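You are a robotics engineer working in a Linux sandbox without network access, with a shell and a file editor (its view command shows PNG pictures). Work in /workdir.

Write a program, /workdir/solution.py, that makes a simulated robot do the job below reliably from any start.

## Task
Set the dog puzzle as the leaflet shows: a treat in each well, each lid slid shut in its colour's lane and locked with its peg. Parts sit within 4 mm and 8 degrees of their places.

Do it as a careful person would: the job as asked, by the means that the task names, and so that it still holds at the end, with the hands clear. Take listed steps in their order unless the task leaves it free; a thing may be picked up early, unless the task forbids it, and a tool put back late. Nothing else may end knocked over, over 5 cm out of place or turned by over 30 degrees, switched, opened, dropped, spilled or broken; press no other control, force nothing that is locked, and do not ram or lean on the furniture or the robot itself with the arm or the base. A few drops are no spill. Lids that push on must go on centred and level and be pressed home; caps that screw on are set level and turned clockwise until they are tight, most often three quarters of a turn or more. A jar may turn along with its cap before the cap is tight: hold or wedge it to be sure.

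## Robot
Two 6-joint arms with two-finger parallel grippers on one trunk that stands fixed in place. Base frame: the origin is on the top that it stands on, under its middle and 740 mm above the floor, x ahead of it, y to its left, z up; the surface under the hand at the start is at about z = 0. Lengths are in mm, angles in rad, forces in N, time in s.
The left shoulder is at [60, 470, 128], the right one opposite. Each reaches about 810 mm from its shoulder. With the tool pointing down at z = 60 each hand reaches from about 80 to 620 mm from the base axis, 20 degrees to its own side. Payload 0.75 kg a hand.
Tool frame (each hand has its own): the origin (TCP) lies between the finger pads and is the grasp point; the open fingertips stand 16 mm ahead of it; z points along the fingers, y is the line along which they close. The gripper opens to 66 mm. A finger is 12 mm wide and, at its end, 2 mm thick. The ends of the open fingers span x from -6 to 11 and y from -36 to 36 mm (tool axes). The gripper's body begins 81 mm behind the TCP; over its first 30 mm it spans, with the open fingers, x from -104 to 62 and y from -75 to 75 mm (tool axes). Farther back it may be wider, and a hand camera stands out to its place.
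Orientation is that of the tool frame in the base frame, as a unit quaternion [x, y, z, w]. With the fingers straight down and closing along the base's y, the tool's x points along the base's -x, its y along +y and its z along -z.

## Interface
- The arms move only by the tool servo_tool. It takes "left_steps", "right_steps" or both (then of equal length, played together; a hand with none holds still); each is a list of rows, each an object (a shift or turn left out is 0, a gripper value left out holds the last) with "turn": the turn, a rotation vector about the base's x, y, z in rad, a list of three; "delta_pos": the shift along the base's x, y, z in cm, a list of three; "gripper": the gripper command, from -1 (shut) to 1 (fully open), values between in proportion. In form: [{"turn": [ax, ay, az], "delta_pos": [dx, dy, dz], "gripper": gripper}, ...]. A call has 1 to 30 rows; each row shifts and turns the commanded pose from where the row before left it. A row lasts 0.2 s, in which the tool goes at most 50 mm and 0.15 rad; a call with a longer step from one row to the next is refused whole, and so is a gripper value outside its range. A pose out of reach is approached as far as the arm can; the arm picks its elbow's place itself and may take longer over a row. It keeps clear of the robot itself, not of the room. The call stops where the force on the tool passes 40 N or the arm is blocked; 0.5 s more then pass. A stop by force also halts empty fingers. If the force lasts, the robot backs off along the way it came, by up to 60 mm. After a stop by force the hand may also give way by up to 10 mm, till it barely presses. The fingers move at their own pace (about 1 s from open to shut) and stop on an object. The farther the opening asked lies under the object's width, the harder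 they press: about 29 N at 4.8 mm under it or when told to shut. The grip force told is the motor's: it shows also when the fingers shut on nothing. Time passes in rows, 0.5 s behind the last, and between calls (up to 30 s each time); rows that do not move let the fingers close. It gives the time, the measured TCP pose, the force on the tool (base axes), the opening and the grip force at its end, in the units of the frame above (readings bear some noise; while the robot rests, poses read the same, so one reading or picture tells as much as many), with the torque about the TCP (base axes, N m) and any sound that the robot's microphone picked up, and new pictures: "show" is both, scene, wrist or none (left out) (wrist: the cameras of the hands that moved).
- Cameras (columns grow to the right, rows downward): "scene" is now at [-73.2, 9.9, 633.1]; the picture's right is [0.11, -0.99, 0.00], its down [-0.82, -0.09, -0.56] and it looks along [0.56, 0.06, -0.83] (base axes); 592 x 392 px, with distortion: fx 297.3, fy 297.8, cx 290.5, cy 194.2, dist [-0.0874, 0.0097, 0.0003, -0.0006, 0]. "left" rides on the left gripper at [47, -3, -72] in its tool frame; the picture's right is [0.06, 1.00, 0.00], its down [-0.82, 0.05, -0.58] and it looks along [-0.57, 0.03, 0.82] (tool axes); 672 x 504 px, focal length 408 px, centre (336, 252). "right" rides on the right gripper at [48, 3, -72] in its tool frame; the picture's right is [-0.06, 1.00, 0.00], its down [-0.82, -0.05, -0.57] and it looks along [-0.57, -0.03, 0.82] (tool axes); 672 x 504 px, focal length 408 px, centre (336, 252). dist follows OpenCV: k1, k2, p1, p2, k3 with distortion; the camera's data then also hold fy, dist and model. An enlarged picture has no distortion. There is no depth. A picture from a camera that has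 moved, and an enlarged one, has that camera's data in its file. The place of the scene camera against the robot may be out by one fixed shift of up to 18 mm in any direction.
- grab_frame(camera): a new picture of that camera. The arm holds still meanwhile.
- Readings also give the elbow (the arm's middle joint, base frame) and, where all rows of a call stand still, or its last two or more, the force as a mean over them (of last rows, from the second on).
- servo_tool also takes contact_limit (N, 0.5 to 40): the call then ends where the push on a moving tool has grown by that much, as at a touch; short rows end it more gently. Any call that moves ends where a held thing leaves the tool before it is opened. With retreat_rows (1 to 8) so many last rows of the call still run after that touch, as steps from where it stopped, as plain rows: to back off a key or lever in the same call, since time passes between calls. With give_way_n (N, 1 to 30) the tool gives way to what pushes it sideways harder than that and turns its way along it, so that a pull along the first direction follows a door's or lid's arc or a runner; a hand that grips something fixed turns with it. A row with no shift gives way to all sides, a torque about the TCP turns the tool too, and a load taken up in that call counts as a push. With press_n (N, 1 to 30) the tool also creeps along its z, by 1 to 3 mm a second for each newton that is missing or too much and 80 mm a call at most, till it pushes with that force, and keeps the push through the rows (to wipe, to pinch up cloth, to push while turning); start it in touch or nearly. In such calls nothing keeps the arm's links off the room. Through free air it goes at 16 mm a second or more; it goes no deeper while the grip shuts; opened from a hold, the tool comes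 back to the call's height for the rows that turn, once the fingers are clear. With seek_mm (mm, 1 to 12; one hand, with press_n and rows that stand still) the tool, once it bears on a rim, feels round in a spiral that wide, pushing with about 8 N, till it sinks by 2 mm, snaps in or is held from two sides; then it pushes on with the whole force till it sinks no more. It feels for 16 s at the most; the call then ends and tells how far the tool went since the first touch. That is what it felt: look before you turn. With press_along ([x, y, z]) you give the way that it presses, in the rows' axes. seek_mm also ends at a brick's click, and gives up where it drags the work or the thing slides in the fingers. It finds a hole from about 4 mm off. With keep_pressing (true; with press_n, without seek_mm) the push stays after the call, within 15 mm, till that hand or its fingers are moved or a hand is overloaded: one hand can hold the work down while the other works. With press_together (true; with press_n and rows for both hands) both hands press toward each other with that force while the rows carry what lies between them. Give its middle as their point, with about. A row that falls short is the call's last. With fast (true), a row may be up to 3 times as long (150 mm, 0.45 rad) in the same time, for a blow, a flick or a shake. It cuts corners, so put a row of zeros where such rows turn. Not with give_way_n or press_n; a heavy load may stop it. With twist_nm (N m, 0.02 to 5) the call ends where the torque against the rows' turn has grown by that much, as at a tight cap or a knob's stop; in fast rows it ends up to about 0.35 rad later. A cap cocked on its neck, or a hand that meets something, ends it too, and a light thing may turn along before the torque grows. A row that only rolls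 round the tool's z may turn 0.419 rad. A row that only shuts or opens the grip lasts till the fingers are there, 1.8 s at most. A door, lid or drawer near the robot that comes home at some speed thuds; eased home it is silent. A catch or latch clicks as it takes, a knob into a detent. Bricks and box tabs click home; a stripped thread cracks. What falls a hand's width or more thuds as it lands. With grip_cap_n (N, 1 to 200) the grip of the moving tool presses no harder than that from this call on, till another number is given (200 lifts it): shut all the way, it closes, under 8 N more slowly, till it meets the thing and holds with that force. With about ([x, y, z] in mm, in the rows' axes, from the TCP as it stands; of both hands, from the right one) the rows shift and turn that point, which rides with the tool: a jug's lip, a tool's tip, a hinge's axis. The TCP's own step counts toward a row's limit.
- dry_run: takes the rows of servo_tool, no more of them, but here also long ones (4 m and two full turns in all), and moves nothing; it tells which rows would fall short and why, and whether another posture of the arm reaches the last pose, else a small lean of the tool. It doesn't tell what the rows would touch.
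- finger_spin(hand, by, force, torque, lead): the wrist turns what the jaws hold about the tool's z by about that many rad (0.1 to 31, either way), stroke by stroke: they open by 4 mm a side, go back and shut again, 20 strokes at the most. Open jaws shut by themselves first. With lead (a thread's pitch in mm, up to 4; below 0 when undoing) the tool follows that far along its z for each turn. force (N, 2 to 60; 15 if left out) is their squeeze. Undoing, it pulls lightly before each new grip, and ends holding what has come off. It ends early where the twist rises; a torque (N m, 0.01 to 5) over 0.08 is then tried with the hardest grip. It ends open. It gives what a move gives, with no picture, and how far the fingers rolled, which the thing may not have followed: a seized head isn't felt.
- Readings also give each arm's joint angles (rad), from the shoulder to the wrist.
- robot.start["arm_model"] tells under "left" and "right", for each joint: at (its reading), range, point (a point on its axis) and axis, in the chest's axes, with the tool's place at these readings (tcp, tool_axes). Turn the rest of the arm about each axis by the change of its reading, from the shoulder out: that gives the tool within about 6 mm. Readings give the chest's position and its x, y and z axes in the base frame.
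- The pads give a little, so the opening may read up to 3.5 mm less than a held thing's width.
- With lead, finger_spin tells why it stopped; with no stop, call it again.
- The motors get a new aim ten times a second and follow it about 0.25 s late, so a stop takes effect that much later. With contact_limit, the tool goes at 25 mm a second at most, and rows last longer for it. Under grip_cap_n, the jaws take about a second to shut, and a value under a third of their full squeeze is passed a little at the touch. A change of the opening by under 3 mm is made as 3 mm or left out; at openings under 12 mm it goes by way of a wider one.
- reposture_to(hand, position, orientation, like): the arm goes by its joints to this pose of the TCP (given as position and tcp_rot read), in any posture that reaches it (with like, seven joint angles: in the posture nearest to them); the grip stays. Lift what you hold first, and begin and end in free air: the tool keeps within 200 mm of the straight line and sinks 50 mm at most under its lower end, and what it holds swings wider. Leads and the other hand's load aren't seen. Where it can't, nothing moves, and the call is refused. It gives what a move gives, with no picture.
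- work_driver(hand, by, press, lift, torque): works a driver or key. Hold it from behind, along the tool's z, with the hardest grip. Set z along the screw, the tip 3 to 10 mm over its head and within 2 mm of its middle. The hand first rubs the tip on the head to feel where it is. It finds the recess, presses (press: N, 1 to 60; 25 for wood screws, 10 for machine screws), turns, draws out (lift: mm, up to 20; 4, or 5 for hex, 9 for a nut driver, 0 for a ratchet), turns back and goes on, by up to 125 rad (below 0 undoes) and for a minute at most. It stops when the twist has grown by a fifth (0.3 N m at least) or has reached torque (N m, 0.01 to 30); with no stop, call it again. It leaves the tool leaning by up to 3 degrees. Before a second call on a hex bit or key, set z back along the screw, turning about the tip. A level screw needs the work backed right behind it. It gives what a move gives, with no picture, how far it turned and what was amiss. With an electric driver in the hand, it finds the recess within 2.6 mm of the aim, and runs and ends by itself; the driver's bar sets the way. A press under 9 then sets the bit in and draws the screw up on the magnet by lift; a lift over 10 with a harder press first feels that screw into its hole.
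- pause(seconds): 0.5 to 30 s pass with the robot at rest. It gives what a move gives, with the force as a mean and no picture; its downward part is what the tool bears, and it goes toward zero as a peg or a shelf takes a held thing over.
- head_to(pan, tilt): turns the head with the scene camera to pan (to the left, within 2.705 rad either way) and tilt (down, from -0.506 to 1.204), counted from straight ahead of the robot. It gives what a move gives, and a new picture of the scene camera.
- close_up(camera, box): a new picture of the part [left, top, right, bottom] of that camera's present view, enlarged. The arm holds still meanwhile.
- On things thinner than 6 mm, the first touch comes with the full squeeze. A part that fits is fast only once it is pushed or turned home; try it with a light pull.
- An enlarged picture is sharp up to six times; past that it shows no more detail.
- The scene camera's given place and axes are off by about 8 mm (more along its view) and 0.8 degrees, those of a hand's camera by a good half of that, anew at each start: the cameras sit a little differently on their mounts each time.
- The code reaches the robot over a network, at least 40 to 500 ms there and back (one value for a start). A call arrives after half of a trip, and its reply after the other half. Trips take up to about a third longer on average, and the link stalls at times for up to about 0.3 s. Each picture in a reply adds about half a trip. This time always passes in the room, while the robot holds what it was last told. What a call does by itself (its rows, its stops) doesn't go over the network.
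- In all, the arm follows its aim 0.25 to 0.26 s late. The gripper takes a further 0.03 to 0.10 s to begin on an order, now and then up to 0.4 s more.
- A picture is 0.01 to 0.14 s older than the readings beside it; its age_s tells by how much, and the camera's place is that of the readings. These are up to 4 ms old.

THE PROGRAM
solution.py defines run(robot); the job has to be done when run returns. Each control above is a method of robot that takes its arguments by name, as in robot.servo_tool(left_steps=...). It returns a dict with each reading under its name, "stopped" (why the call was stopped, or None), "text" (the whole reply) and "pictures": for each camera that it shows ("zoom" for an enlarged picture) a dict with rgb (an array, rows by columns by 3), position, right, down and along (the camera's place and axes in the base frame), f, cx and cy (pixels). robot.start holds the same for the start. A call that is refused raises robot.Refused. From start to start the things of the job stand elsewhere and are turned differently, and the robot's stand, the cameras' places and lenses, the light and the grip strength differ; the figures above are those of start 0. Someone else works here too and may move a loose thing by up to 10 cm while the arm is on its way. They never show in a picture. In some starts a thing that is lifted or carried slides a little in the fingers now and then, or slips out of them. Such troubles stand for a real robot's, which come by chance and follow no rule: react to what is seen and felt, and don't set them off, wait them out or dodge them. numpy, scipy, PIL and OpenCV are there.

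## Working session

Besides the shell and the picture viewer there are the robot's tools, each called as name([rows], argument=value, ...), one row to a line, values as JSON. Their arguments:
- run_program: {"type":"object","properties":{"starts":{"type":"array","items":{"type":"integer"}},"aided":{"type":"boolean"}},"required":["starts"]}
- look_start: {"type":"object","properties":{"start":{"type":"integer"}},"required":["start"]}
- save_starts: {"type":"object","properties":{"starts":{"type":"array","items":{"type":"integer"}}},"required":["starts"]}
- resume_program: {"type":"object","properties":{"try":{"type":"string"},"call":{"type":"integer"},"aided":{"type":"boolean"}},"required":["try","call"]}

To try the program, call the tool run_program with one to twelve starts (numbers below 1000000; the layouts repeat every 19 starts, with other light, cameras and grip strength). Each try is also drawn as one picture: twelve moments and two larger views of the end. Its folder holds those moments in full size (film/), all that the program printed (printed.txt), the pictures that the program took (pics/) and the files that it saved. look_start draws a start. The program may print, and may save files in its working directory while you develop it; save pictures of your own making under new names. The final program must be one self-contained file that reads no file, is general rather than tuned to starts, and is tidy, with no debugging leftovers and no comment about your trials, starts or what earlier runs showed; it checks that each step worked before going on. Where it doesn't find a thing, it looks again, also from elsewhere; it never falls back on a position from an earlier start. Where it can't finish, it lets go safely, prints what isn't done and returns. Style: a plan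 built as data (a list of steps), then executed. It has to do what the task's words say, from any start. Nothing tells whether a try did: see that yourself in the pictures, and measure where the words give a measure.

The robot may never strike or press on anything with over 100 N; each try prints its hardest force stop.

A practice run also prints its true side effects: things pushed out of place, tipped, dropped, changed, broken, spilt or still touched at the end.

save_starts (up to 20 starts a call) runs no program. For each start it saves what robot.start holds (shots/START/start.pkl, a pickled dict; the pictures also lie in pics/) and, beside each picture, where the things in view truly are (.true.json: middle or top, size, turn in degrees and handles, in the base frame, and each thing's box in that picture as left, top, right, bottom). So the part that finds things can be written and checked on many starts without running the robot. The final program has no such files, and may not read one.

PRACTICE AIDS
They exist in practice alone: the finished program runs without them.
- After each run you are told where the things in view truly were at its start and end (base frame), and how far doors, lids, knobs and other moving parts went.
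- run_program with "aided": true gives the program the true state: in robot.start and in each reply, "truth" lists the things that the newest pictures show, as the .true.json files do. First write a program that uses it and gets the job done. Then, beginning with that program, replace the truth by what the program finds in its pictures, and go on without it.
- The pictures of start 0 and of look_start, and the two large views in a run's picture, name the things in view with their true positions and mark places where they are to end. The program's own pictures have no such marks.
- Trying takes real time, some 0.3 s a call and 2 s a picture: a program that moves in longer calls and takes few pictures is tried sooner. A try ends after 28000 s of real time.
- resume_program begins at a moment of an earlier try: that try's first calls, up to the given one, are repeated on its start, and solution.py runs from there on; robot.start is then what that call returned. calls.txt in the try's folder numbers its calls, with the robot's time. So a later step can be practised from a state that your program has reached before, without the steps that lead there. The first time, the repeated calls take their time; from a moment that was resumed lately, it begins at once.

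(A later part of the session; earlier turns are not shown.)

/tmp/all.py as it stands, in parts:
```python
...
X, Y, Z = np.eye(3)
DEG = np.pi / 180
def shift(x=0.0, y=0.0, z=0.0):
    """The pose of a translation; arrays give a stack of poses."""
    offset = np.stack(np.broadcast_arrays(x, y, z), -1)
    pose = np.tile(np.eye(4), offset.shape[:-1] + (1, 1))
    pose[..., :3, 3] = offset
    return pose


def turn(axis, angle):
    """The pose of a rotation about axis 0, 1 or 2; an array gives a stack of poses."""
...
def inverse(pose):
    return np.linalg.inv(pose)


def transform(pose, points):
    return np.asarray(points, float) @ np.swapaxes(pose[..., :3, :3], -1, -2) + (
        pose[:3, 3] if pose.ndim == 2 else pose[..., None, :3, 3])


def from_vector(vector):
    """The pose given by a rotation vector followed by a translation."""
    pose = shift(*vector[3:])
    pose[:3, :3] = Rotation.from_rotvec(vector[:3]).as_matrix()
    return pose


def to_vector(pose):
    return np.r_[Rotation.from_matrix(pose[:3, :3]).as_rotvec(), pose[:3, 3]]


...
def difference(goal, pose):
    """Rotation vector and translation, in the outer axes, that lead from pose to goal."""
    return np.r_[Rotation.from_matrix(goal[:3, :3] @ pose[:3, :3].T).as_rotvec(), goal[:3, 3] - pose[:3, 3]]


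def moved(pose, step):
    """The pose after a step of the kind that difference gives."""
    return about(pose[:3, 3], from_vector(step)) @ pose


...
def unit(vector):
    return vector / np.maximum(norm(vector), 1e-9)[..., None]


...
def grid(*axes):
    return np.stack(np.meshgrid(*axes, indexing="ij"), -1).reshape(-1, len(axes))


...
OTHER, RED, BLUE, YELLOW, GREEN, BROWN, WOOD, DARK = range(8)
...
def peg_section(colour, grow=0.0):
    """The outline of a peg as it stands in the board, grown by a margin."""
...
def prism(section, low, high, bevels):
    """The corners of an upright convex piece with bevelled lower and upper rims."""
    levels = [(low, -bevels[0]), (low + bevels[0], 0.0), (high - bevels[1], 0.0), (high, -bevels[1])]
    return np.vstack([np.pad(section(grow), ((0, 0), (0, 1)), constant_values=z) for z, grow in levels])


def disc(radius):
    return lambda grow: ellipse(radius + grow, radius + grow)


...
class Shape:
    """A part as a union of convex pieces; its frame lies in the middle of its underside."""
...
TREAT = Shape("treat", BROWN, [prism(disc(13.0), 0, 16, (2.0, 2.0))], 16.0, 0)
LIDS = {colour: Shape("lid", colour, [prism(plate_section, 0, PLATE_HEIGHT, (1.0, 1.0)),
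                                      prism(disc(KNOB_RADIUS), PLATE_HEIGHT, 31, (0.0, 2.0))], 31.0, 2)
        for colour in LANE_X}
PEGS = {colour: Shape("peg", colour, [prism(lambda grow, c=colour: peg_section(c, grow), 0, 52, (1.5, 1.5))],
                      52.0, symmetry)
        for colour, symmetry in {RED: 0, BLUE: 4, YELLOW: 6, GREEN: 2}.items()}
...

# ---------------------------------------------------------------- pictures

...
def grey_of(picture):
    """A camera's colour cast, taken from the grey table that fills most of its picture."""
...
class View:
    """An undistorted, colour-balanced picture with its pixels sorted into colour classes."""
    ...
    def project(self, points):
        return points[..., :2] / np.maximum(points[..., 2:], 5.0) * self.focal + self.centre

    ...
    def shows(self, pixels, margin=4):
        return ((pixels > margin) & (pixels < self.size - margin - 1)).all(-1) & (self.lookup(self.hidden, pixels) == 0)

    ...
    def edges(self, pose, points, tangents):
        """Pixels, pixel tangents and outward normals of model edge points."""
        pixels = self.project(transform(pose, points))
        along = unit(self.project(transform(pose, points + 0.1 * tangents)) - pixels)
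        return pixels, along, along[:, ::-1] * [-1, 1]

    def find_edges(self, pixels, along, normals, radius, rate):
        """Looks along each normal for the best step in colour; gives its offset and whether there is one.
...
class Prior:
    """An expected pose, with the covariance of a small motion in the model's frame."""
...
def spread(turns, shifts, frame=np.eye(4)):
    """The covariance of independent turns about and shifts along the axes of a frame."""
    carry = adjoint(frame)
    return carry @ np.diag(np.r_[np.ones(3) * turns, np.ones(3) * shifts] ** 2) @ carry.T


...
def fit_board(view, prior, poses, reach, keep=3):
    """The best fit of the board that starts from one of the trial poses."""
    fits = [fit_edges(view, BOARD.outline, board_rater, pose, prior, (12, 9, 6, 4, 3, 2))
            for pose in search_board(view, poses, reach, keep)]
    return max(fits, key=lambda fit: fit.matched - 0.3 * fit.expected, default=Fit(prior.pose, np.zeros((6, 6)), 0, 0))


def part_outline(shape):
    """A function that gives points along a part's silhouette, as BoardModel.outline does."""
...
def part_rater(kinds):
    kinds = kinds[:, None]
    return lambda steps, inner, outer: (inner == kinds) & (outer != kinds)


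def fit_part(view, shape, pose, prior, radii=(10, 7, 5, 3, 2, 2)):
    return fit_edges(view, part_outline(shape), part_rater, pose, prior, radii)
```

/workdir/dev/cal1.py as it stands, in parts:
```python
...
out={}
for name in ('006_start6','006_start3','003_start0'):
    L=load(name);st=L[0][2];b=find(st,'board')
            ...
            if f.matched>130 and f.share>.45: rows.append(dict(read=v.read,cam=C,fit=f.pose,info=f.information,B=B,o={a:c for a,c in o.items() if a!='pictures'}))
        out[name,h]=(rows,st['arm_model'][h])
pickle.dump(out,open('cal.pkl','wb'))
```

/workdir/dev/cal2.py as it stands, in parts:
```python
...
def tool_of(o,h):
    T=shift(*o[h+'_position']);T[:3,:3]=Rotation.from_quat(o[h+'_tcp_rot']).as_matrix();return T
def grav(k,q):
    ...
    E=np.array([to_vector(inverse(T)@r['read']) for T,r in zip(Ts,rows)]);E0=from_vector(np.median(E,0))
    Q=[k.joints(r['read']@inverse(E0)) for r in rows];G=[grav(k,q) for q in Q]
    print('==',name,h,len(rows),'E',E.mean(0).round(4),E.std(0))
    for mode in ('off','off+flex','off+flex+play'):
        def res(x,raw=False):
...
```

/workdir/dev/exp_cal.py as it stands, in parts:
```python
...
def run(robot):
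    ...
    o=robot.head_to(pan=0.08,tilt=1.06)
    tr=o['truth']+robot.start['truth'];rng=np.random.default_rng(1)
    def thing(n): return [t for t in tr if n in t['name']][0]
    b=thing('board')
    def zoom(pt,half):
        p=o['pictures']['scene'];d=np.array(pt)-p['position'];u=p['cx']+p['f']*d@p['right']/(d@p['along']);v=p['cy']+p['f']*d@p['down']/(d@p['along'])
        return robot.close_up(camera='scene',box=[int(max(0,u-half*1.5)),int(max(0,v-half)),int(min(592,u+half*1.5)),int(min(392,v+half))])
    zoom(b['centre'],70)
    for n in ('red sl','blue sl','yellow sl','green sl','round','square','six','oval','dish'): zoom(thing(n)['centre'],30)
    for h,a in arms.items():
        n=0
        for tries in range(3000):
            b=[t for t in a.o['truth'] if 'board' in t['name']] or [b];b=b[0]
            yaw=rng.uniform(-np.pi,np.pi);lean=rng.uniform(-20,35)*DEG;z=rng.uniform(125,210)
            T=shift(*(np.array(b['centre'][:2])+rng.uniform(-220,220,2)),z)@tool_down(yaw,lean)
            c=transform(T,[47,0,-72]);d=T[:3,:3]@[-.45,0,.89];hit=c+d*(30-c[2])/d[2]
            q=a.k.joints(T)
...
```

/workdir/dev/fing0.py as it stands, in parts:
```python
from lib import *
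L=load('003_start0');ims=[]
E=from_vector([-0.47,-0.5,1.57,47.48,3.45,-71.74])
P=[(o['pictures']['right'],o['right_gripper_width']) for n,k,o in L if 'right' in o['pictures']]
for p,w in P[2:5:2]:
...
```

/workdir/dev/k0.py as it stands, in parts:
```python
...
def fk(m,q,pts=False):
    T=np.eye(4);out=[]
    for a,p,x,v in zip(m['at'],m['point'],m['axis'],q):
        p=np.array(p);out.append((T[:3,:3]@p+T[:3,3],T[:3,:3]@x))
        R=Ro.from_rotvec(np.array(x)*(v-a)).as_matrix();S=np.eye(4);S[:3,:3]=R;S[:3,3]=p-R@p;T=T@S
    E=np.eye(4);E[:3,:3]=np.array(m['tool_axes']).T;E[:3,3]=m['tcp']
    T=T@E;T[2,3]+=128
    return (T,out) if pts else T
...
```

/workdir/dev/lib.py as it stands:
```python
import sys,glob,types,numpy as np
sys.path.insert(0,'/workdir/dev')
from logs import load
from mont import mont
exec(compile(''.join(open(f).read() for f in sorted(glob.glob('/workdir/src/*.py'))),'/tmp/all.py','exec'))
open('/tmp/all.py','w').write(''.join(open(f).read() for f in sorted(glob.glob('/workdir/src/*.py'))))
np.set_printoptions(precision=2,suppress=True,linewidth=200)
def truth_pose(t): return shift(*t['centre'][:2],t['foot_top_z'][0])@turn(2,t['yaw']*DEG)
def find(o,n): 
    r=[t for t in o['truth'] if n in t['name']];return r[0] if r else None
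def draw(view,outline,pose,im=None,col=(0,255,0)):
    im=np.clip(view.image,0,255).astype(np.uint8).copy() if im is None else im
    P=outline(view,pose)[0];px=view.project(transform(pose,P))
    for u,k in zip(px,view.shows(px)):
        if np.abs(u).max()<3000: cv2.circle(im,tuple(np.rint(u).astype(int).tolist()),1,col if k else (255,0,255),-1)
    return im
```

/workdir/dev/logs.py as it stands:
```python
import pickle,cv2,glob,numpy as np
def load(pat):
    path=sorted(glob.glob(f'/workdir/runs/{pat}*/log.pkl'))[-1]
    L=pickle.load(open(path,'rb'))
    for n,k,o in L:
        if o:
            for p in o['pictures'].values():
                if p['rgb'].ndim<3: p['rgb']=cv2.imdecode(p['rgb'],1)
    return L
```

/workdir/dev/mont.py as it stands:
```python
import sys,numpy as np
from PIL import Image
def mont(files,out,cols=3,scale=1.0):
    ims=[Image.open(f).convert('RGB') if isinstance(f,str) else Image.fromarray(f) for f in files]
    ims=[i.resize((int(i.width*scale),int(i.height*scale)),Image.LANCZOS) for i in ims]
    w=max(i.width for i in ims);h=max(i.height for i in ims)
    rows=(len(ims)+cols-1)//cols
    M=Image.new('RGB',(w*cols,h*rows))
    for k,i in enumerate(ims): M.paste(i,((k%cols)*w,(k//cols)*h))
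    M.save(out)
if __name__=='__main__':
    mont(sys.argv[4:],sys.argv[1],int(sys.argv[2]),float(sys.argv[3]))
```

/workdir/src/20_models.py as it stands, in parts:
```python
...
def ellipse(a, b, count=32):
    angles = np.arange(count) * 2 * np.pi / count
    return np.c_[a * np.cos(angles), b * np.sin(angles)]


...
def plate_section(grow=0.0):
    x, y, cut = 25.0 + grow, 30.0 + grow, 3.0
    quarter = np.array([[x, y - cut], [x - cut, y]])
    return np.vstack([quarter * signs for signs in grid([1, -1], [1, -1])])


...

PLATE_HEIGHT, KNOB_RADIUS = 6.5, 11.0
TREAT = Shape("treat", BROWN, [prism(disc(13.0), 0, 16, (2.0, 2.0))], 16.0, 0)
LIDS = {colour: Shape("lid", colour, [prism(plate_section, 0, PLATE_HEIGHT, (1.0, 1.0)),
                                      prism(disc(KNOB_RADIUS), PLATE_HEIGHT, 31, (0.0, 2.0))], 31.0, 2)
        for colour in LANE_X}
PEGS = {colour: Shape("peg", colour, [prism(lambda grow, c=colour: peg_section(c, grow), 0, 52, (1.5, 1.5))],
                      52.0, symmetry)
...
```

View /workdir/dev/m.png

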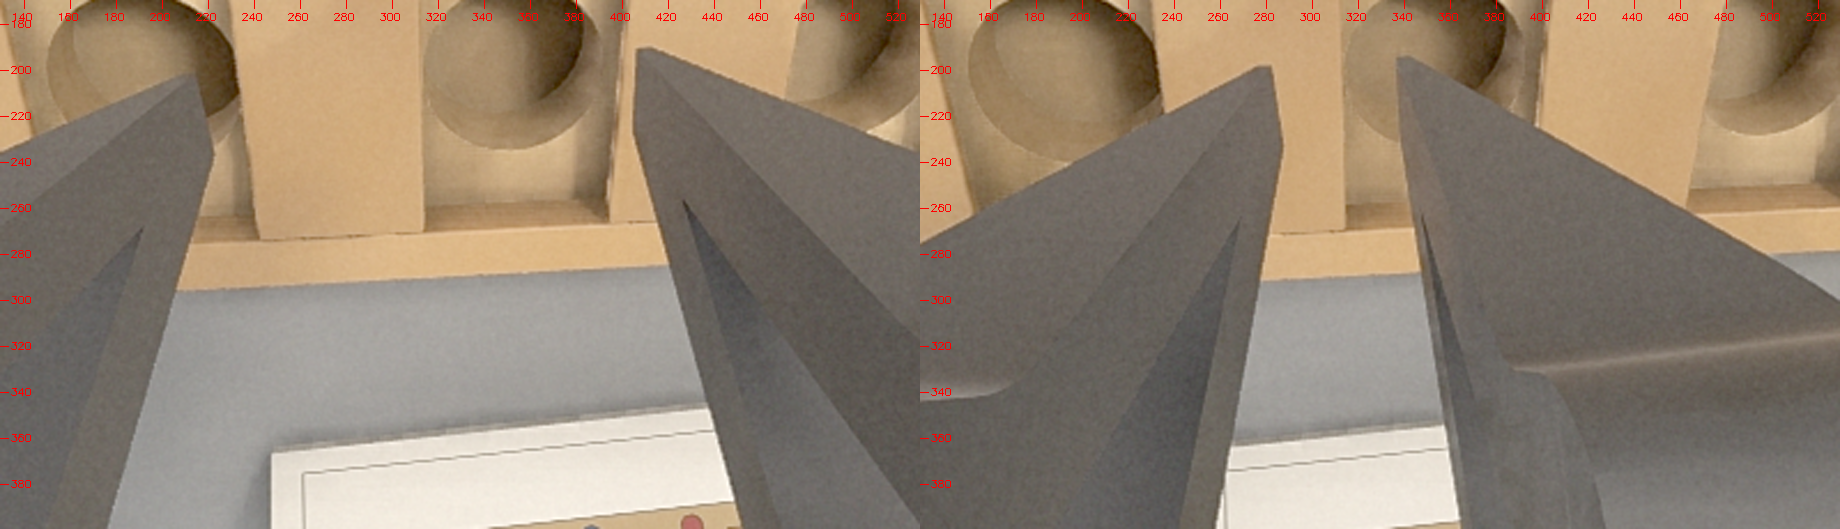

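```bash
cd /workdir/dev && cat > fing1.py <<'E'
from lib import *
from scipy.optimize import least_squares
En={'left':[-0.49,-0.46,1.46,47.4,-2.85,-71.7],'right':[-0.47,-0.5,1.57,47.7,3.2,-71.8]}
eyes={('006_start6','left'):[0.18,0.41,0.01,-2.93,-3.24,1.74],('006_start6','right'):[0,-0.11,0.06,-3.4,0,-0.8],('006_start3','left'):[0.03,0.11,0.01,-1.33,1.53,-2.98],('006_start3','right'):[0.35,-0.25,-0.05,5.85,-2.96,-6.91],('003_start0','right'):[-0.2,0.24,0.04,5.23,6.01,0.23]}
V=[];E0=[]
for i,((name,h),e) in enumerate(eyes.items()):
    L=load(name);st=L[0][2];g=grey_of(st['pictures'][h]);seen={}
    T=np.eye(4);T[:3,:3]=np.array(st['arm_model'][h]['tool_axes']).T;T[:3,3]=st[h+'_position']
    Eg=inverse(T)@View(st['pictures'][h],g).read;print(to_vector(Eg).round(4).tolist())
    E0.append(from_vector(np.r_[np.array(e[:3])*DEG,e[3:]])@Eg)
    for n,k,o in L:
        w=o.get(h+'_gripper_width')
        if h in o['pictures'] and w>5 and seen.get(round(w),0)<3: seen[round(w)]=seen.get(round(w),0)+1;V.append((i,w,View(o['pictures'][h],g)))
def model(p,w):
    zt,x0,x1,t,a0,a1,b,gap,toe=p;P=[];D=[]
    for s in(1,-1):
        y=w/2+gap
        c=[[x1+a1*30,y+t+b*30,zt-30],[x1,y+t,zt],[x1,y,zt],[x0,y,zt],[x0-a0*30,y+toe*30,zt-30]];c=np.array(c)*[1,s,1]
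        if s<0:c=c[::-1]
        for a,bb,n in zip(c,c[1:],(20,2,10,20) if s>0 else (20,10,2,20)):
            f=(np.arange(n)+1)/(n+1);P.append(a+f[:,None]*(bb-a));D.append(np.tile(unit(bb-a),(n,1)))
    return np.vstack(P),np.vstack(D)
def rate(steps,inner,outer): return (np.isin(inner,(DARK,OTHER))&(outer!=DARK)&(steps.sum(2)>0))
p=np.array([16,-4,8,1.8,.25,.35,.3,0,0.]);X=np.zeros((5,6))
for R in (25,15,10,6,4,3,2):
    M=[]
    for i,w,v in V:
        T=inverse(from_vector(X[i])@E0[i]);px,al,n=v.edges(T,*model(p,w));al=-al;n=-n
        off,ok=v.find_edges(px,al,n,R,rate);M.append((ok,px+n*off[:,None],n))
    def res(z):
        out=[(z[9:].reshape(5,6)/[.003,.003,.006,.6,1.5,.6]).ravel(),[(z[5]-.35)/.1]]
        for (i,w,v),(ok,q,n) in zip(V,M):
            T=inverse(from_vector(z[9+6*i:15+6*i])@E0[i]);out.append(((v.project(transform(T,model(z[:9],w)[0]))-q)*n).sum(1)[ok])
        return np.concatenate(out)
    s=least_squares(res,np.r_[p,X.ravel()],loss='cauchy',f_scale=max(1,R/4),x_scale='jac');p=s.x[:9];X=s.x[9:].reshape(5,6)
    print(R,p.round(3).tolist(),np.median(np.abs(s.fun)).round(2),np.mean([m[0].mean() for m in M]).round(2))
print(X*[57,57,57,1,1,1])
E
python3 fing1.py
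```

```text
[-0.4901, -0.4616, 1.4585, 47.7628, -2.4573, -71.8006]
[-0.4695, -0.498, 1.5736, 47.3016, 2.0383, -71.7423]
[-0.4893, -0.4614, 1.4605, 47.3152, -2.8489, -71.5791]
[-0.4682, -0.4973, 1.5755, 48.2666, 3.0012, -71.9972]
[-0.4672, -0.4999, 1.5726, 47.6031, 3.6716, -71.8601]
25 [18.218, -16.994, 9.113, -5.595, 0.537, 0.436, -0.467, 4.791, 0.076] 2.85 0.1
15 [29.55, -23.598, 4.207, -3.171, 0.059, 0.451, -0.462, 7.046, -0.104] 1.26 0.15
10 [28.118, -18.851, 4.755, -2.362, 0.53, 0.425, -0.465, 6.153, 0.048] 0.48 0.13
6 [20.451, -20.217, 6.637, -4.149, 0.372, 0.436, -0.462, 6.143, -0.023] 0.28 0.15
4 [22.803, -19.645, 5.776, -3.331, 0.367, 0.421, -0.468, 6.33, -0.03] 0.17 0.15
3 [21.212, -20.369, 6.495, -3.911, 0.286, 0.419, -0.466, 6.284, -0.047] 0.15 0.14
2 [16.871, -20.779, 8.403, -5.575, 0.342, 0.42, -0.466, 5.971, -0.037] 0.11 0.13
[[ 0.01 -0.09 -0.17  0.22 -0.5   0.03]
 [ 0.03 -3.35 -1.31 -0.77 -1.76 -6.03]
 [ 0.03  0.1  -0.4   0.46 -1.8   0.04]
 [ 0.    6.17 -6.77 -0.79 -9.77  0.12]
 [-0.01  0.   -1.77  3.74  1.16 -2.73]]
```

```bash
cd /workdir/dev && sed -i 's/;al=-al;n=-n//' fing1.py && python3 fing1.py | tail -9 && sed -e "s/Q=\[k.joints(r\['read'\]@inverse(E0)) for r in rows\]/Q=[k.joints(T) for T in Ts]/" -e "s/('off','off+flex','off+flex+play')/('off',)/" cal2.py > cal3.py && python3 cal3.py | grep rms;  sed -e "s/Q=\[k.joints(r\['read'\]@inverse(E0)) for r in rows\]/Q=[k.joints(moved(T,difference(r['read']@inverse(E0),T)*[1,1,1,0,0,0])) for T,r in zip(Ts,rows)]/" -e "s/('off','off+flex','off+flex+play')/('off',)/" cal2.py > cal3.py && python3 cal3.py | grep rms
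```

```text
6 [16.128, -1.641, 8.376, 1.7, 0.347, 0.203, 0.433, 0.097, 0.094] 0.11 0.77
4 [16.08, -1.658, 8.375, 1.682, 0.351, 0.201, 0.438, 0.075, 0.096] 0.1 0.76
3 [16.061, -1.65, 8.391, 1.656, 0.351, 0.201, 0.44, 0.066, 0.096] 0.1 0.75
2 [16.051, -1.643, 8.399, 1.64, 0.352, 0.2, 0.442, 0.065, 0.097] 0.1 0.75
[[-0.09 -0.02 -0.1  -0.11 -0.25 -0.1 ]
 [ 0.05  0.03  0.07 -0.03  0.81  0.09]
 [-0.09 -0.08 -0.31  0.18  0.32 -0.22]
 [ 0.09 -0.02 -0.07 -1.07 -0.16 -0.08]
 [-0.06  0.06  0.2   0.27 -0.59  0.43]]
off rms [0.1  0.12 0.13 0.45 0.39 0.37] 
off rms [0.11 0.14 0.14 0.51 0.44 0.43] 
off rms [0.09 0.1  0.06 0.28 0.2  0.22] 
off rms [0.04 0.06 0.05 0.19 0.17 0.23] 
off rms [0.14 0.09 0.15 0.46 0.32 0.29] 
off rms [0.09 0.12 0.14 0.45 0.39 0.38] 
off rms [0.11 0.14 0.14 0.51 0.44 0.43] 
off rms [0.07 0.08 0.04 0.28 0.2  0.21] 
off rms [0.04 0.06 0.05 0.19 0.17 0.22] 
off rms [0.13 0.07 0.16 0.51 0.31 0.26] 
```

```bash
cd /workdir/dev
cat > parts1.py <<'E'
from lib import *
import pickle
from scipy.optimize import least_squares
D=pickle.load(open('cal.pkl','rb'))
names={'red sl':LIDS[RED],'blue sl':LIDS[BLUE],'yellow sl':LIDS[YELLOW],'green sl':LIDS[GREEN],'round':PEGS[RED],'square':PEGS[BLUE],'six':PEGS[YELLOW],'oval':PEGS[GREEN],'dog treat':TREAT}
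def finger(w):
    return [np.array([[x,s*y,16-b] for b in(0,62) for x in(-1.65-.35*b,8.4+.2*b) for y in(w/2+.097*b,w/2+1.65+.44*b)]) for s in(1,-1)]
En={'left':[-.4897,-.4615,1.4595,47.4,-2.8,-71.7],'right':[-.468,-.498,1.574,47.7,3,-71.8]}
def mk(kind,colour,p):
    if kind=='lid':
        def sec(g):
            x,y,c=p[0]+g,p[1]+g,p[2];q=np.array([[x,y-c],[x-c,y]]);return np.vstack([q*s for s in grid([1,-1],[1,-1])])
        return Shape(kind,colour,[prism(sec,0,p[3],(p[4],p[5])),prism(disc(p[6]),p[3],p[8],(0.,p[7]))],31,2)
    if kind=='treat': return Shape(kind,colour,[prism(disc(p[0]),0,p[1],(p[2],p[3]))],16,0)
    return Shape(kind,colour,[prism(lambda g:peg_section(colour,g+p[0])*[1+p[4]*(colour==GREEN),1],0,p[1],(p[2],p[3]))],52,0)
obs={}
for name in ('006_start6','006_start3'):
    L=load(name);st=L[0][2]
    for h in('left','right'):
        g=grey_of(st['pictures'][h]);cams={r['o']['t']:r['cam'] for r in D[name,h][0]}
        for n,k,o in L:
            if h not in o['pictures'] or o['t'] not in cams: continue
            v=View(o['pictures'][h],g);C=cams[o['t']];v.hidden|=cv2.dilate(cv2.morphologyEx((v.labels==DARK).astype(np.uint8),cv2.MORPH_OPEN,np.ones((15,15))),np.ones((9,9)))
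            for ti,t in enumerate(st['truth']):
                s=[s for k,s in names.items() if k in t['name']]
                if not s: continue
                s=s[0];P=inverse(C)@truth_pose(t)
                if P[2,3]<50 or P[2,3]>330 or not v.shows(v.project(P[:3,3])): continue
                f=fit_part(v,s,P,Prior(P,spread([.002,.002,.03],[2,2,.3])))
                if f.share>.55 and f.expected>40: obs.setdefault((s.kind,s.colour if s.kind=='peg' else 0),[]).append((v,s,f.pose))
for (kind,col),O in obs.items():
    p=np.array({'lid':[25,30,3,6.5,1,1,11,2,31.],'treat':[13,16,2,2.],'peg':[0,52,1.5,1.5,0.]}[kind]);p0=p.copy();poses=[o[2] for o in O];n_=len(p)
    for R in(4,3,3,2,2,2):
        rows=[];rhs=[]
        for i,((v,s,P0),P) in enumerate(zip(O,poses)):
            sh=mk(kind,s.colour,p);pts,tan,kk=part_outline(sh)(v,P);px,al,nn=v.edges(P,pts,tan);off,ok=v.find_edges(px,al,nn,R,part_rater(kk));ok&=v.shows(px)
            which=np.argmin([np.abs((v.project(transform(P,pc))@nn.T).max(0)-(px*nn).sum(1)) for pc in sh.pieces],0)
            def sup(p,P): return np.array([(v.project(transform(P,pc))@nn.T).max(0) for pc in mk(kind,s.colour,p).pieces])[which,np.arange(len(nn))]
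            b=sup(p,P);J=np.zeros((len(b),n_+3*len(O)))
            for j in range(n_): J[:,j]=(sup(p+np.eye(n_)[j]*.01,P)-b)/.01
            for j in range(3): J[:,n_+3*i+j]=(sup(p,P@from_vector(np.eye(6)[2+j]*.001))-b)/.001
            w=ok/(1+(off/(R/4))**2);rows.append(J*w[:,None]);rhs.append(off*w)
        A=np.vstack(rows);y=np.concatenate(rhs);reg=np.eye(A.shape[1])*1
        d=np.linalg.lstsq(np.vstack([A,reg]),np.r_[y,p0-p,np.zeros(3*len(O))],rcond=None)[0];p=p+d[:n_]
        poses=[P@from_vector(np.r_[0,0,d[n_+3*i:n_+3*i+3],0]) for i,P in enumerate(poses)]
    print(kind,col,len(O),p,np.median(np.abs(y[y!=0])).round(2),(y!=0).mean().round(2))
E
python3 parts1.py
```

```text
lid 0 10 [24.93 29.87  3.87  6.64  0.74  0.95 10.73  1.91 31.12] 0.17 0.66
peg 1 11 [-0.07 51.78  1.54  2.16 -0.  ] 0.2 0.7
peg 2 21 [ 0.03 51.84  1.32  2.28 -0.  ] 0.1 0.69
peg 4 11 [ 0.04 51.72  1.81  1.59 -0.  ] 0.12 0.75
treat 0 10 [12.81 16.09  2.03  2.07] 0.15 0.87
peg 3 4 [ 0.16 51.59  1.88  1.88 -0.  ] 0.12 0.83
```

```bash
cd /workdir && sed -i 's/x, y, cut = 25.0 + grow, 30.0 + grow, 3.0/x, y, cut = 25.0 + grow, 30.0 + grow, 3.9/; s/PLATE_HEIGHT, KNOB_RADIUS = 6.5, 11.0/PLATE_HEIGHT, KNOB_RADIUS = 6.6, 10.8/; s/PLATE_HEIGHT, (1.0, 1.0))/PLATE_HEIGHT, (0.8, 0.9))/; s/0, 52, (1.5, 1.5))/0, 52, (1.8, 2.2))/; s/prism(disc(13.0)/prism(disc(12.9)/' src/20_models.py && cd dev && cat > t.py <<'E'
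from lib import *
import pickle
from scipy.optimize import least_squares
out=pickle.load(open('../runs/002_start0/out.pkl','rb'));p=out[1]['pictures']['zoom'];pb=out[6]['pictures']['zoom']
g=np.ones(3);v=View(pb,g);B=shift(366,-55,0)@turn(2,-100*DEG);P=inverse(v.read)@B
f=fit_board(v,Prior(P,spread(.1,20,inverse(P))),[P],60);C=B@inverse(f.pose);print(difference(C,v.read))
def ray(i,uv): 
    v=View(out[i]['pictures']['zoom'],g);return C[:3,:3]@v.ray(uv)
Lf=shift(646,12,0)@turn(2,-97*DEG)
for nm,r,z in (('TL',ray(2,[117,47]),265),('TR',ray(3,[1041-592,91]),265),('BL',ray(4,[1272-1184,288]),2),('BR',ray(5,[320,743-393]),2)):
    print(nm,transform(inverse(Lf),C[:3,3]+r*(z-C[2,3])/r[2]))
L=load('003_start0');D=pickle.load(open('cal.pkl','rb'))
cams={r['o']['t']:r['cam'] for r in D['003_start0','right'][0]}
o=L[100][2];v=View(o['pictures']['right'],g)
C2=cams[L[100][2]['t']] if L[100][2]['t'] in cams else None
im=(255*(o['pictures']['right']['rgb']/255.)**.6).astype(np.uint8).copy()
print(C2)
if C2 is None: C2=moved(v.read,np.r_[np.array([5.71,4.27,-5.06])*DEG,-0.72,-15.34,-1.74])
for z,r in ((0,50),(30,50),(60,30),(100,20),(150,20),(250,20)):
    cv2.polylines(im,[v.project(transform(inverse(C2),np.pad(ellipse(r,r),((0,0),(0,1)),constant_values=z))).astype(np.int32)],True,(0,255,0))
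d=pickle.load(open('../shots/13/start.pkl','rb'));v=View(d['pictures']['scene'],g);im2=np.clip(255*(v.image/255)**.6,0,255).astype(np.uint8).copy()
for z,r in ((0,50),(60,30),(150,20),(300,20)):
    cv2.polylines(im2,[v.project(transform(inverse(v.read),np.pad(ellipse(r,r),((0,0),(0,1)),constant_values=z))).astype(np.int32)],True,(0,255,0))
mont([cv2.resize(im[250:,260:560],None,fx=2,fy=2),cv2.resize(im2[222:,210:400],None,fx=3,fy=3)],'m.png',2)
E
python3 t.py
```

```text
[ 0.01  0.01 -0.01  0.85 12.88  9.65]
TL [-206.76   56.52  265.  ]
TR [212.87  54.16 265.  ]
BL [-208.71  -90.92    2.  ]
BR [214.41 -93.16   2.  ]
None
```

View /workdir/dev/m.png

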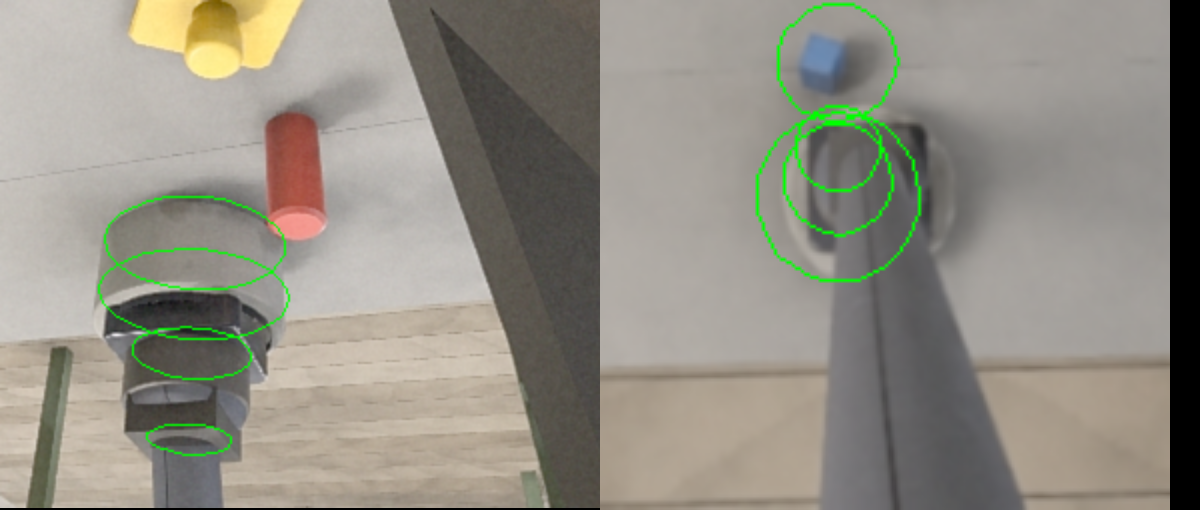

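```bash
cd /workdir; ls -la . src dev runs; cat src/00_head.py src/10_geometry.py
```

```text
.:
total 48
drwxr-xr-x  8 agent agent 4096 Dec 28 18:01 .
drwxr-xr-x 22 root  root  4096 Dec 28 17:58 ..
drwxr-xr-x  2 agent agent 4096 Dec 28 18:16 dev
drwxr-xr-x  2 agent agent 4096 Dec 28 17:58 pics
drwxr-xr-x  9 agent agent 4096 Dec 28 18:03 runs
drwxr-xr-x 21 agent agent 4096 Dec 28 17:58 shots
-rw-r--r--  1 agent agent 9839 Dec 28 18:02 solution.py
drwxr-xr-x  2 agent agent 4096 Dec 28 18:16 src
drwxr-xr-x  3 agent agent 4096 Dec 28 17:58 start0

dev:
total 7028
drwxr-xr-x 2 agent agent    4096 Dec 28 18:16 .
drwxr-xr-x 8 agent agent    4096 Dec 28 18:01 ..
-rw-r--r-- 1 agent agent    6595 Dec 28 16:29 ba.py
-rw-r--r-- 1 agent agent  446431 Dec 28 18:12 cal.pkl
-rw-r--r-- 1 agent agent    1064 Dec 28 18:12 cal1.py
-rw-r--r-- 1 agent agent    1896 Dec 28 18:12 cal2.py
-rw-r--r-- 1 agent agent    1917 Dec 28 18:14 cal3.py
-rw-r--r-- 1 agent agent    1484 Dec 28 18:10 colstat.py
-rw-r--r-- 1 agent agent    3234 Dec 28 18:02 exp_cal.py
-rw-r--r-- 1 agent agent     722 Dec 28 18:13 fing0.py
-rw-r--r-- 1 agent agent    2392 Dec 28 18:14 fing1.py
-rw-r--r-- 1 agent agent    1271 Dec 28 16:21 harness.py
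-rw-r--r-- 1 agent agent     875 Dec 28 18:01 hook.py
-rw-r--r-- 1 agent agent    1742 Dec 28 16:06 k0.py
-rw-r--r-- 1 agent agent    1707 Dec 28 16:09 k1.py
-rw-r--r-- 1 agent agent     929 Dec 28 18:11 lib.py
-rw-r--r-- 1 agent agent     311 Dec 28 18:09 logs.py
-rw-r--r-- 1 agent agent  430014 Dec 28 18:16 m.png
-rw-r--r-- 1 agent agent     582 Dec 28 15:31 mont.py
-rw-r--r-- 1 agent agent     815 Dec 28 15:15 ov.py
-rw-r--r-- 1 agent agent   24465 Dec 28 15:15 ov.txt
-rw-r--r-- 1 agent agent 1948187 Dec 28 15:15 ov0.png
-rw-r--r-- 1 agent agent 1957107 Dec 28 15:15 ov1.png
-rw-r--r-- 1 agent agent 1972232 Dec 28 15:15 ov2.png
-rw-r--r-- 1 agent agent  320253 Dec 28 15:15 ov3.png
-rw-r--r-- 1 agent agent    3379 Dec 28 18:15 parts1.py
-rw-r--r-- 1 agent agent    1372 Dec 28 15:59 rect.py
-rw-r--r-- 1 agent agent    1751 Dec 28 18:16 t.py

runs:
total 36
drwxr-xr-x 9 agent agent 4096 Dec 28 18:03 .
drwxr-xr-x 8 agent agent 4096 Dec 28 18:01 ..
drwxr-xr-x 2 agent agent 4096 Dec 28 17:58 002_start0
drwxr-xr-x 2 agent agent 4096 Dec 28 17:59 003_start0
drwxr-xr-x 2 agent agent 4096 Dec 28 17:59 004_start0
drwxr-xr-x 4 agent agent 4096 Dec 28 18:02 005_start3
drwxr-xr-x 4 agent agent 4096 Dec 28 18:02 005_start6
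drwxr-xr-x 4 agent agent 4096 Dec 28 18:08 006_start3
drwxr-xr-x 4 agent agent 4096 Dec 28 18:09 006_start6

src:
total 44
drwxr-xr-x 2 agent agent  4096 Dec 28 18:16 .
drwxr-xr-x 8 agent agent  4096 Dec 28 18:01 ..
-rw-r--r-- 1 agent agent   552 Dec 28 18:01 00_head.py
-rw-r--r-- 1 agent agent  5178 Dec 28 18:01 10_geometry.py
-rw-r--r-- 1 agent agent  5765 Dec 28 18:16 20_models.py
-rw-r--r-- 1 agent agent 13329 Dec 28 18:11 30_vision.py
"""Sets the dog puzzle: treats into the wells, lids slid shut in their lanes, pegs into their holes.

Lengths are in mm and angles in rad; a pose is a 4 x 4 matrix. The scene camera finds the things
and a planner picks hand and grasp. The motors' readings are too coarse for the fits, so every
grasp and placement is steered by fitting models of the board and the part to the hand's picture.
"""
from dataclasses import dataclass, field

import cv2
import numpy as np
from scipy.spatial import ConvexHull
from scipy.spatial.transform import Rotation


# ---------------------------------------------------------------- geometry

X, Y, Z = np.eye(3)
DEG = np.pi / 180


def shift(x=0.0, y=0.0, z=0.0):
    """The pose of a translation; arrays give a stack of poses."""
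    offset = np.stack(np.broadcast_arrays(x, y, z), -1)
    pose = np.tile(np.eye(4), offset.shape[:-1] + (1, 1))
    pose[..., :3, 3] = offset
    return pose


def turn(axis, angle):
    """The pose of a rotation about axis 0, 1 or 2; an array gives a stack of poses."""
    pose = np.tile(np.eye(4), np.shape(angle) + (1, 1))
    i, j = (axis + 1) % 3, (axis + 2) % 3
    pose[..., i, i] = pose[..., j, j] = np.cos(angle)
    pose[..., j, i] = np.sin(angle)
    pose[..., i, j] = -np.sin(angle)
    return pose


def inverse(pose):
    return np.linalg.inv(pose)


def transform(pose, points):
    return np.asarray(points, float) @ np.swapaxes(pose[..., :3, :3], -1, -2) + (
        pose[:3, 3] if pose.ndim == 2 else pose[..., None, :3, 3])


def from_vector(vector):
    """The pose given by a rotation vector followed by a translation."""
    pose = shift(*vector[3:])
    pose[:3, :3] = Rotation.from_rotvec(vector[:3]).as_matrix()
    return pose


def to_vector(pose):
    return np.r_[Rotation.from_matrix(pose[:3, :3]).as_rotvec(), pose[:3, 3]]


def about(point, motion):
    """The motion, with its rotation taken about a point instead of the origin."""
    return shift(*point) @ motion @ shift(*-np.asarray(point))


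def difference(goal, pose):
    """Rotation vector and translation, in the outer axes, that lead from pose to goal."""
    return np.r_[Rotation.from_matrix(goal[:3, :3] @ pose[:3, :3].T).as_rotvec(), goal[:3, 3] - pose[:3, 3]]


def moved(pose, step):
    """The pose after a step of the kind that difference gives."""
    return about(pose[:3, 3], from_vector(step)) @ pose


def norm(vector):
    return np.linalg.norm(vector, axis=-1)


def unit(vector):
    return vector / np.maximum(norm(vector), 1e-9)[..., None]


def heading(pose):
    return np.arctan2(pose[1, 0] - pose[0, 1], pose[0, 0] + pose[1, 1])


def tilt(pose):
    return np.arccos(np.clip(pose[2, 2], -1, 1))


def wrap(angle):
    return (angle + np.pi) % (2 * np.pi) - np.pi


def levelled(pose, height=None):
    """The pose stood upright, and put at a height if one is given."""
    x, y, z = pose[:3, 3]
    return shift(x, y, z if height is None else height) @ turn(2, heading(pose))


def grid(*axes):
    return np.stack(np.meshgrid(*axes, indexing="ij"), -1).reshape(-1, len(axes))


def tool_down(yaw, lean=0.0):
    """Fingers down, leaning about their closing line; at yaw 0 they lean toward +x."""
    return turn(2, yaw) @ turn(1, np.pi - lean)


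class Kinematics:
    """A six-joint arm with a spherical wrist, dimensioned from the robot's own arm model."""

    def __init__(self, model, chest):
        folded, points, axes = np.eye(4), [], []
        for angle, point, axis in zip(model["at"], model["point"], model["axis"]):
            points.append(transform(folded, point))
            axes.append(folded[:3, :3] @ axis)
            folded = folded @ about(point, from_vector(np.r_[-angle * np.array(axis), 0, 0, 0]))
        used = [0, 1, 3, 4, 5, 6]
        signs = np.sign(np.sum(axes, 1))[used]
        self.limits = np.sort(np.array(model["range"])[used] * signs[:, None], 1)
        self.shoulder = points[1] + [0, 0, chest[2]]
        self.upper = (points[3] - points[1]) * [1, 0, 1]
        self.fore = points[5][2] - points[3][2]
        self.hand = transform(folded, model["tcp"])[2] - points[5][2]

    def frames(self, joints):
        """The frame behind each joint, then the tool's."""
        q = np.moveaxis(np.asarray(joints), -1, 0)
        links = [shift(*self.shoulder) @ turn(2, q[0]), turn(1, q[1]), shift(*self.upper) @ turn(1, q[2]),
                 shift(z=self.fore) @ turn(2, q[3]), turn(1, q[4]), turn(2, q[5]), shift(z=self.hand)]
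        for i in range(1, len(links)):
            links[i] = links[i - 1] @ links[i]
        return links

    def tool(self, joints):
        return self.frames(joints)[-1]

    def joints(self, tool):
        """Elbow-up joint angles of a tool pose; out of reach, the arm is stretched toward it."""
        x, y, z = np.moveaxis(tool[..., :3, 3] - self.hand * tool[..., :3, 2] - self.shoulder, -1, 0)
        radius, upper = np.hypot(x, y), norm(self.upper)
        crank = np.arctan2(self.upper[0], self.upper[2])
        bend = np.arccos(np.clip((radius**2 + z**2 - upper**2 - self.fore**2) / (2 * upper * self.fore), -1, 1))
        waist, elbow = np.arctan2(y, x), bend + crank
        lift = np.arctan2(radius, z) - np.arctan2(self.fore * np.sin(bend), upper + self.fore * np.cos(bend)) - crank
        wrist = turn(1, -lift - elbow) @ turn(2, -waist) @ tool
        return np.stack([waist, lift, elbow, np.arctan2(wrist[..., 1, 2], wrist[..., 0, 2]),
                         np.arccos(np.clip(wrist[..., 2, 2], -1, 1)),
                         np.arctan2(wrist[..., 2, 1], -wrist[..., 2, 0])], -1)

    def span(self, tool):
        """The distance from shoulder to wrist."""
        return norm(tool[..., :3, 3] - self.hand * tool[..., :3, 2] - self.shoulder)
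```

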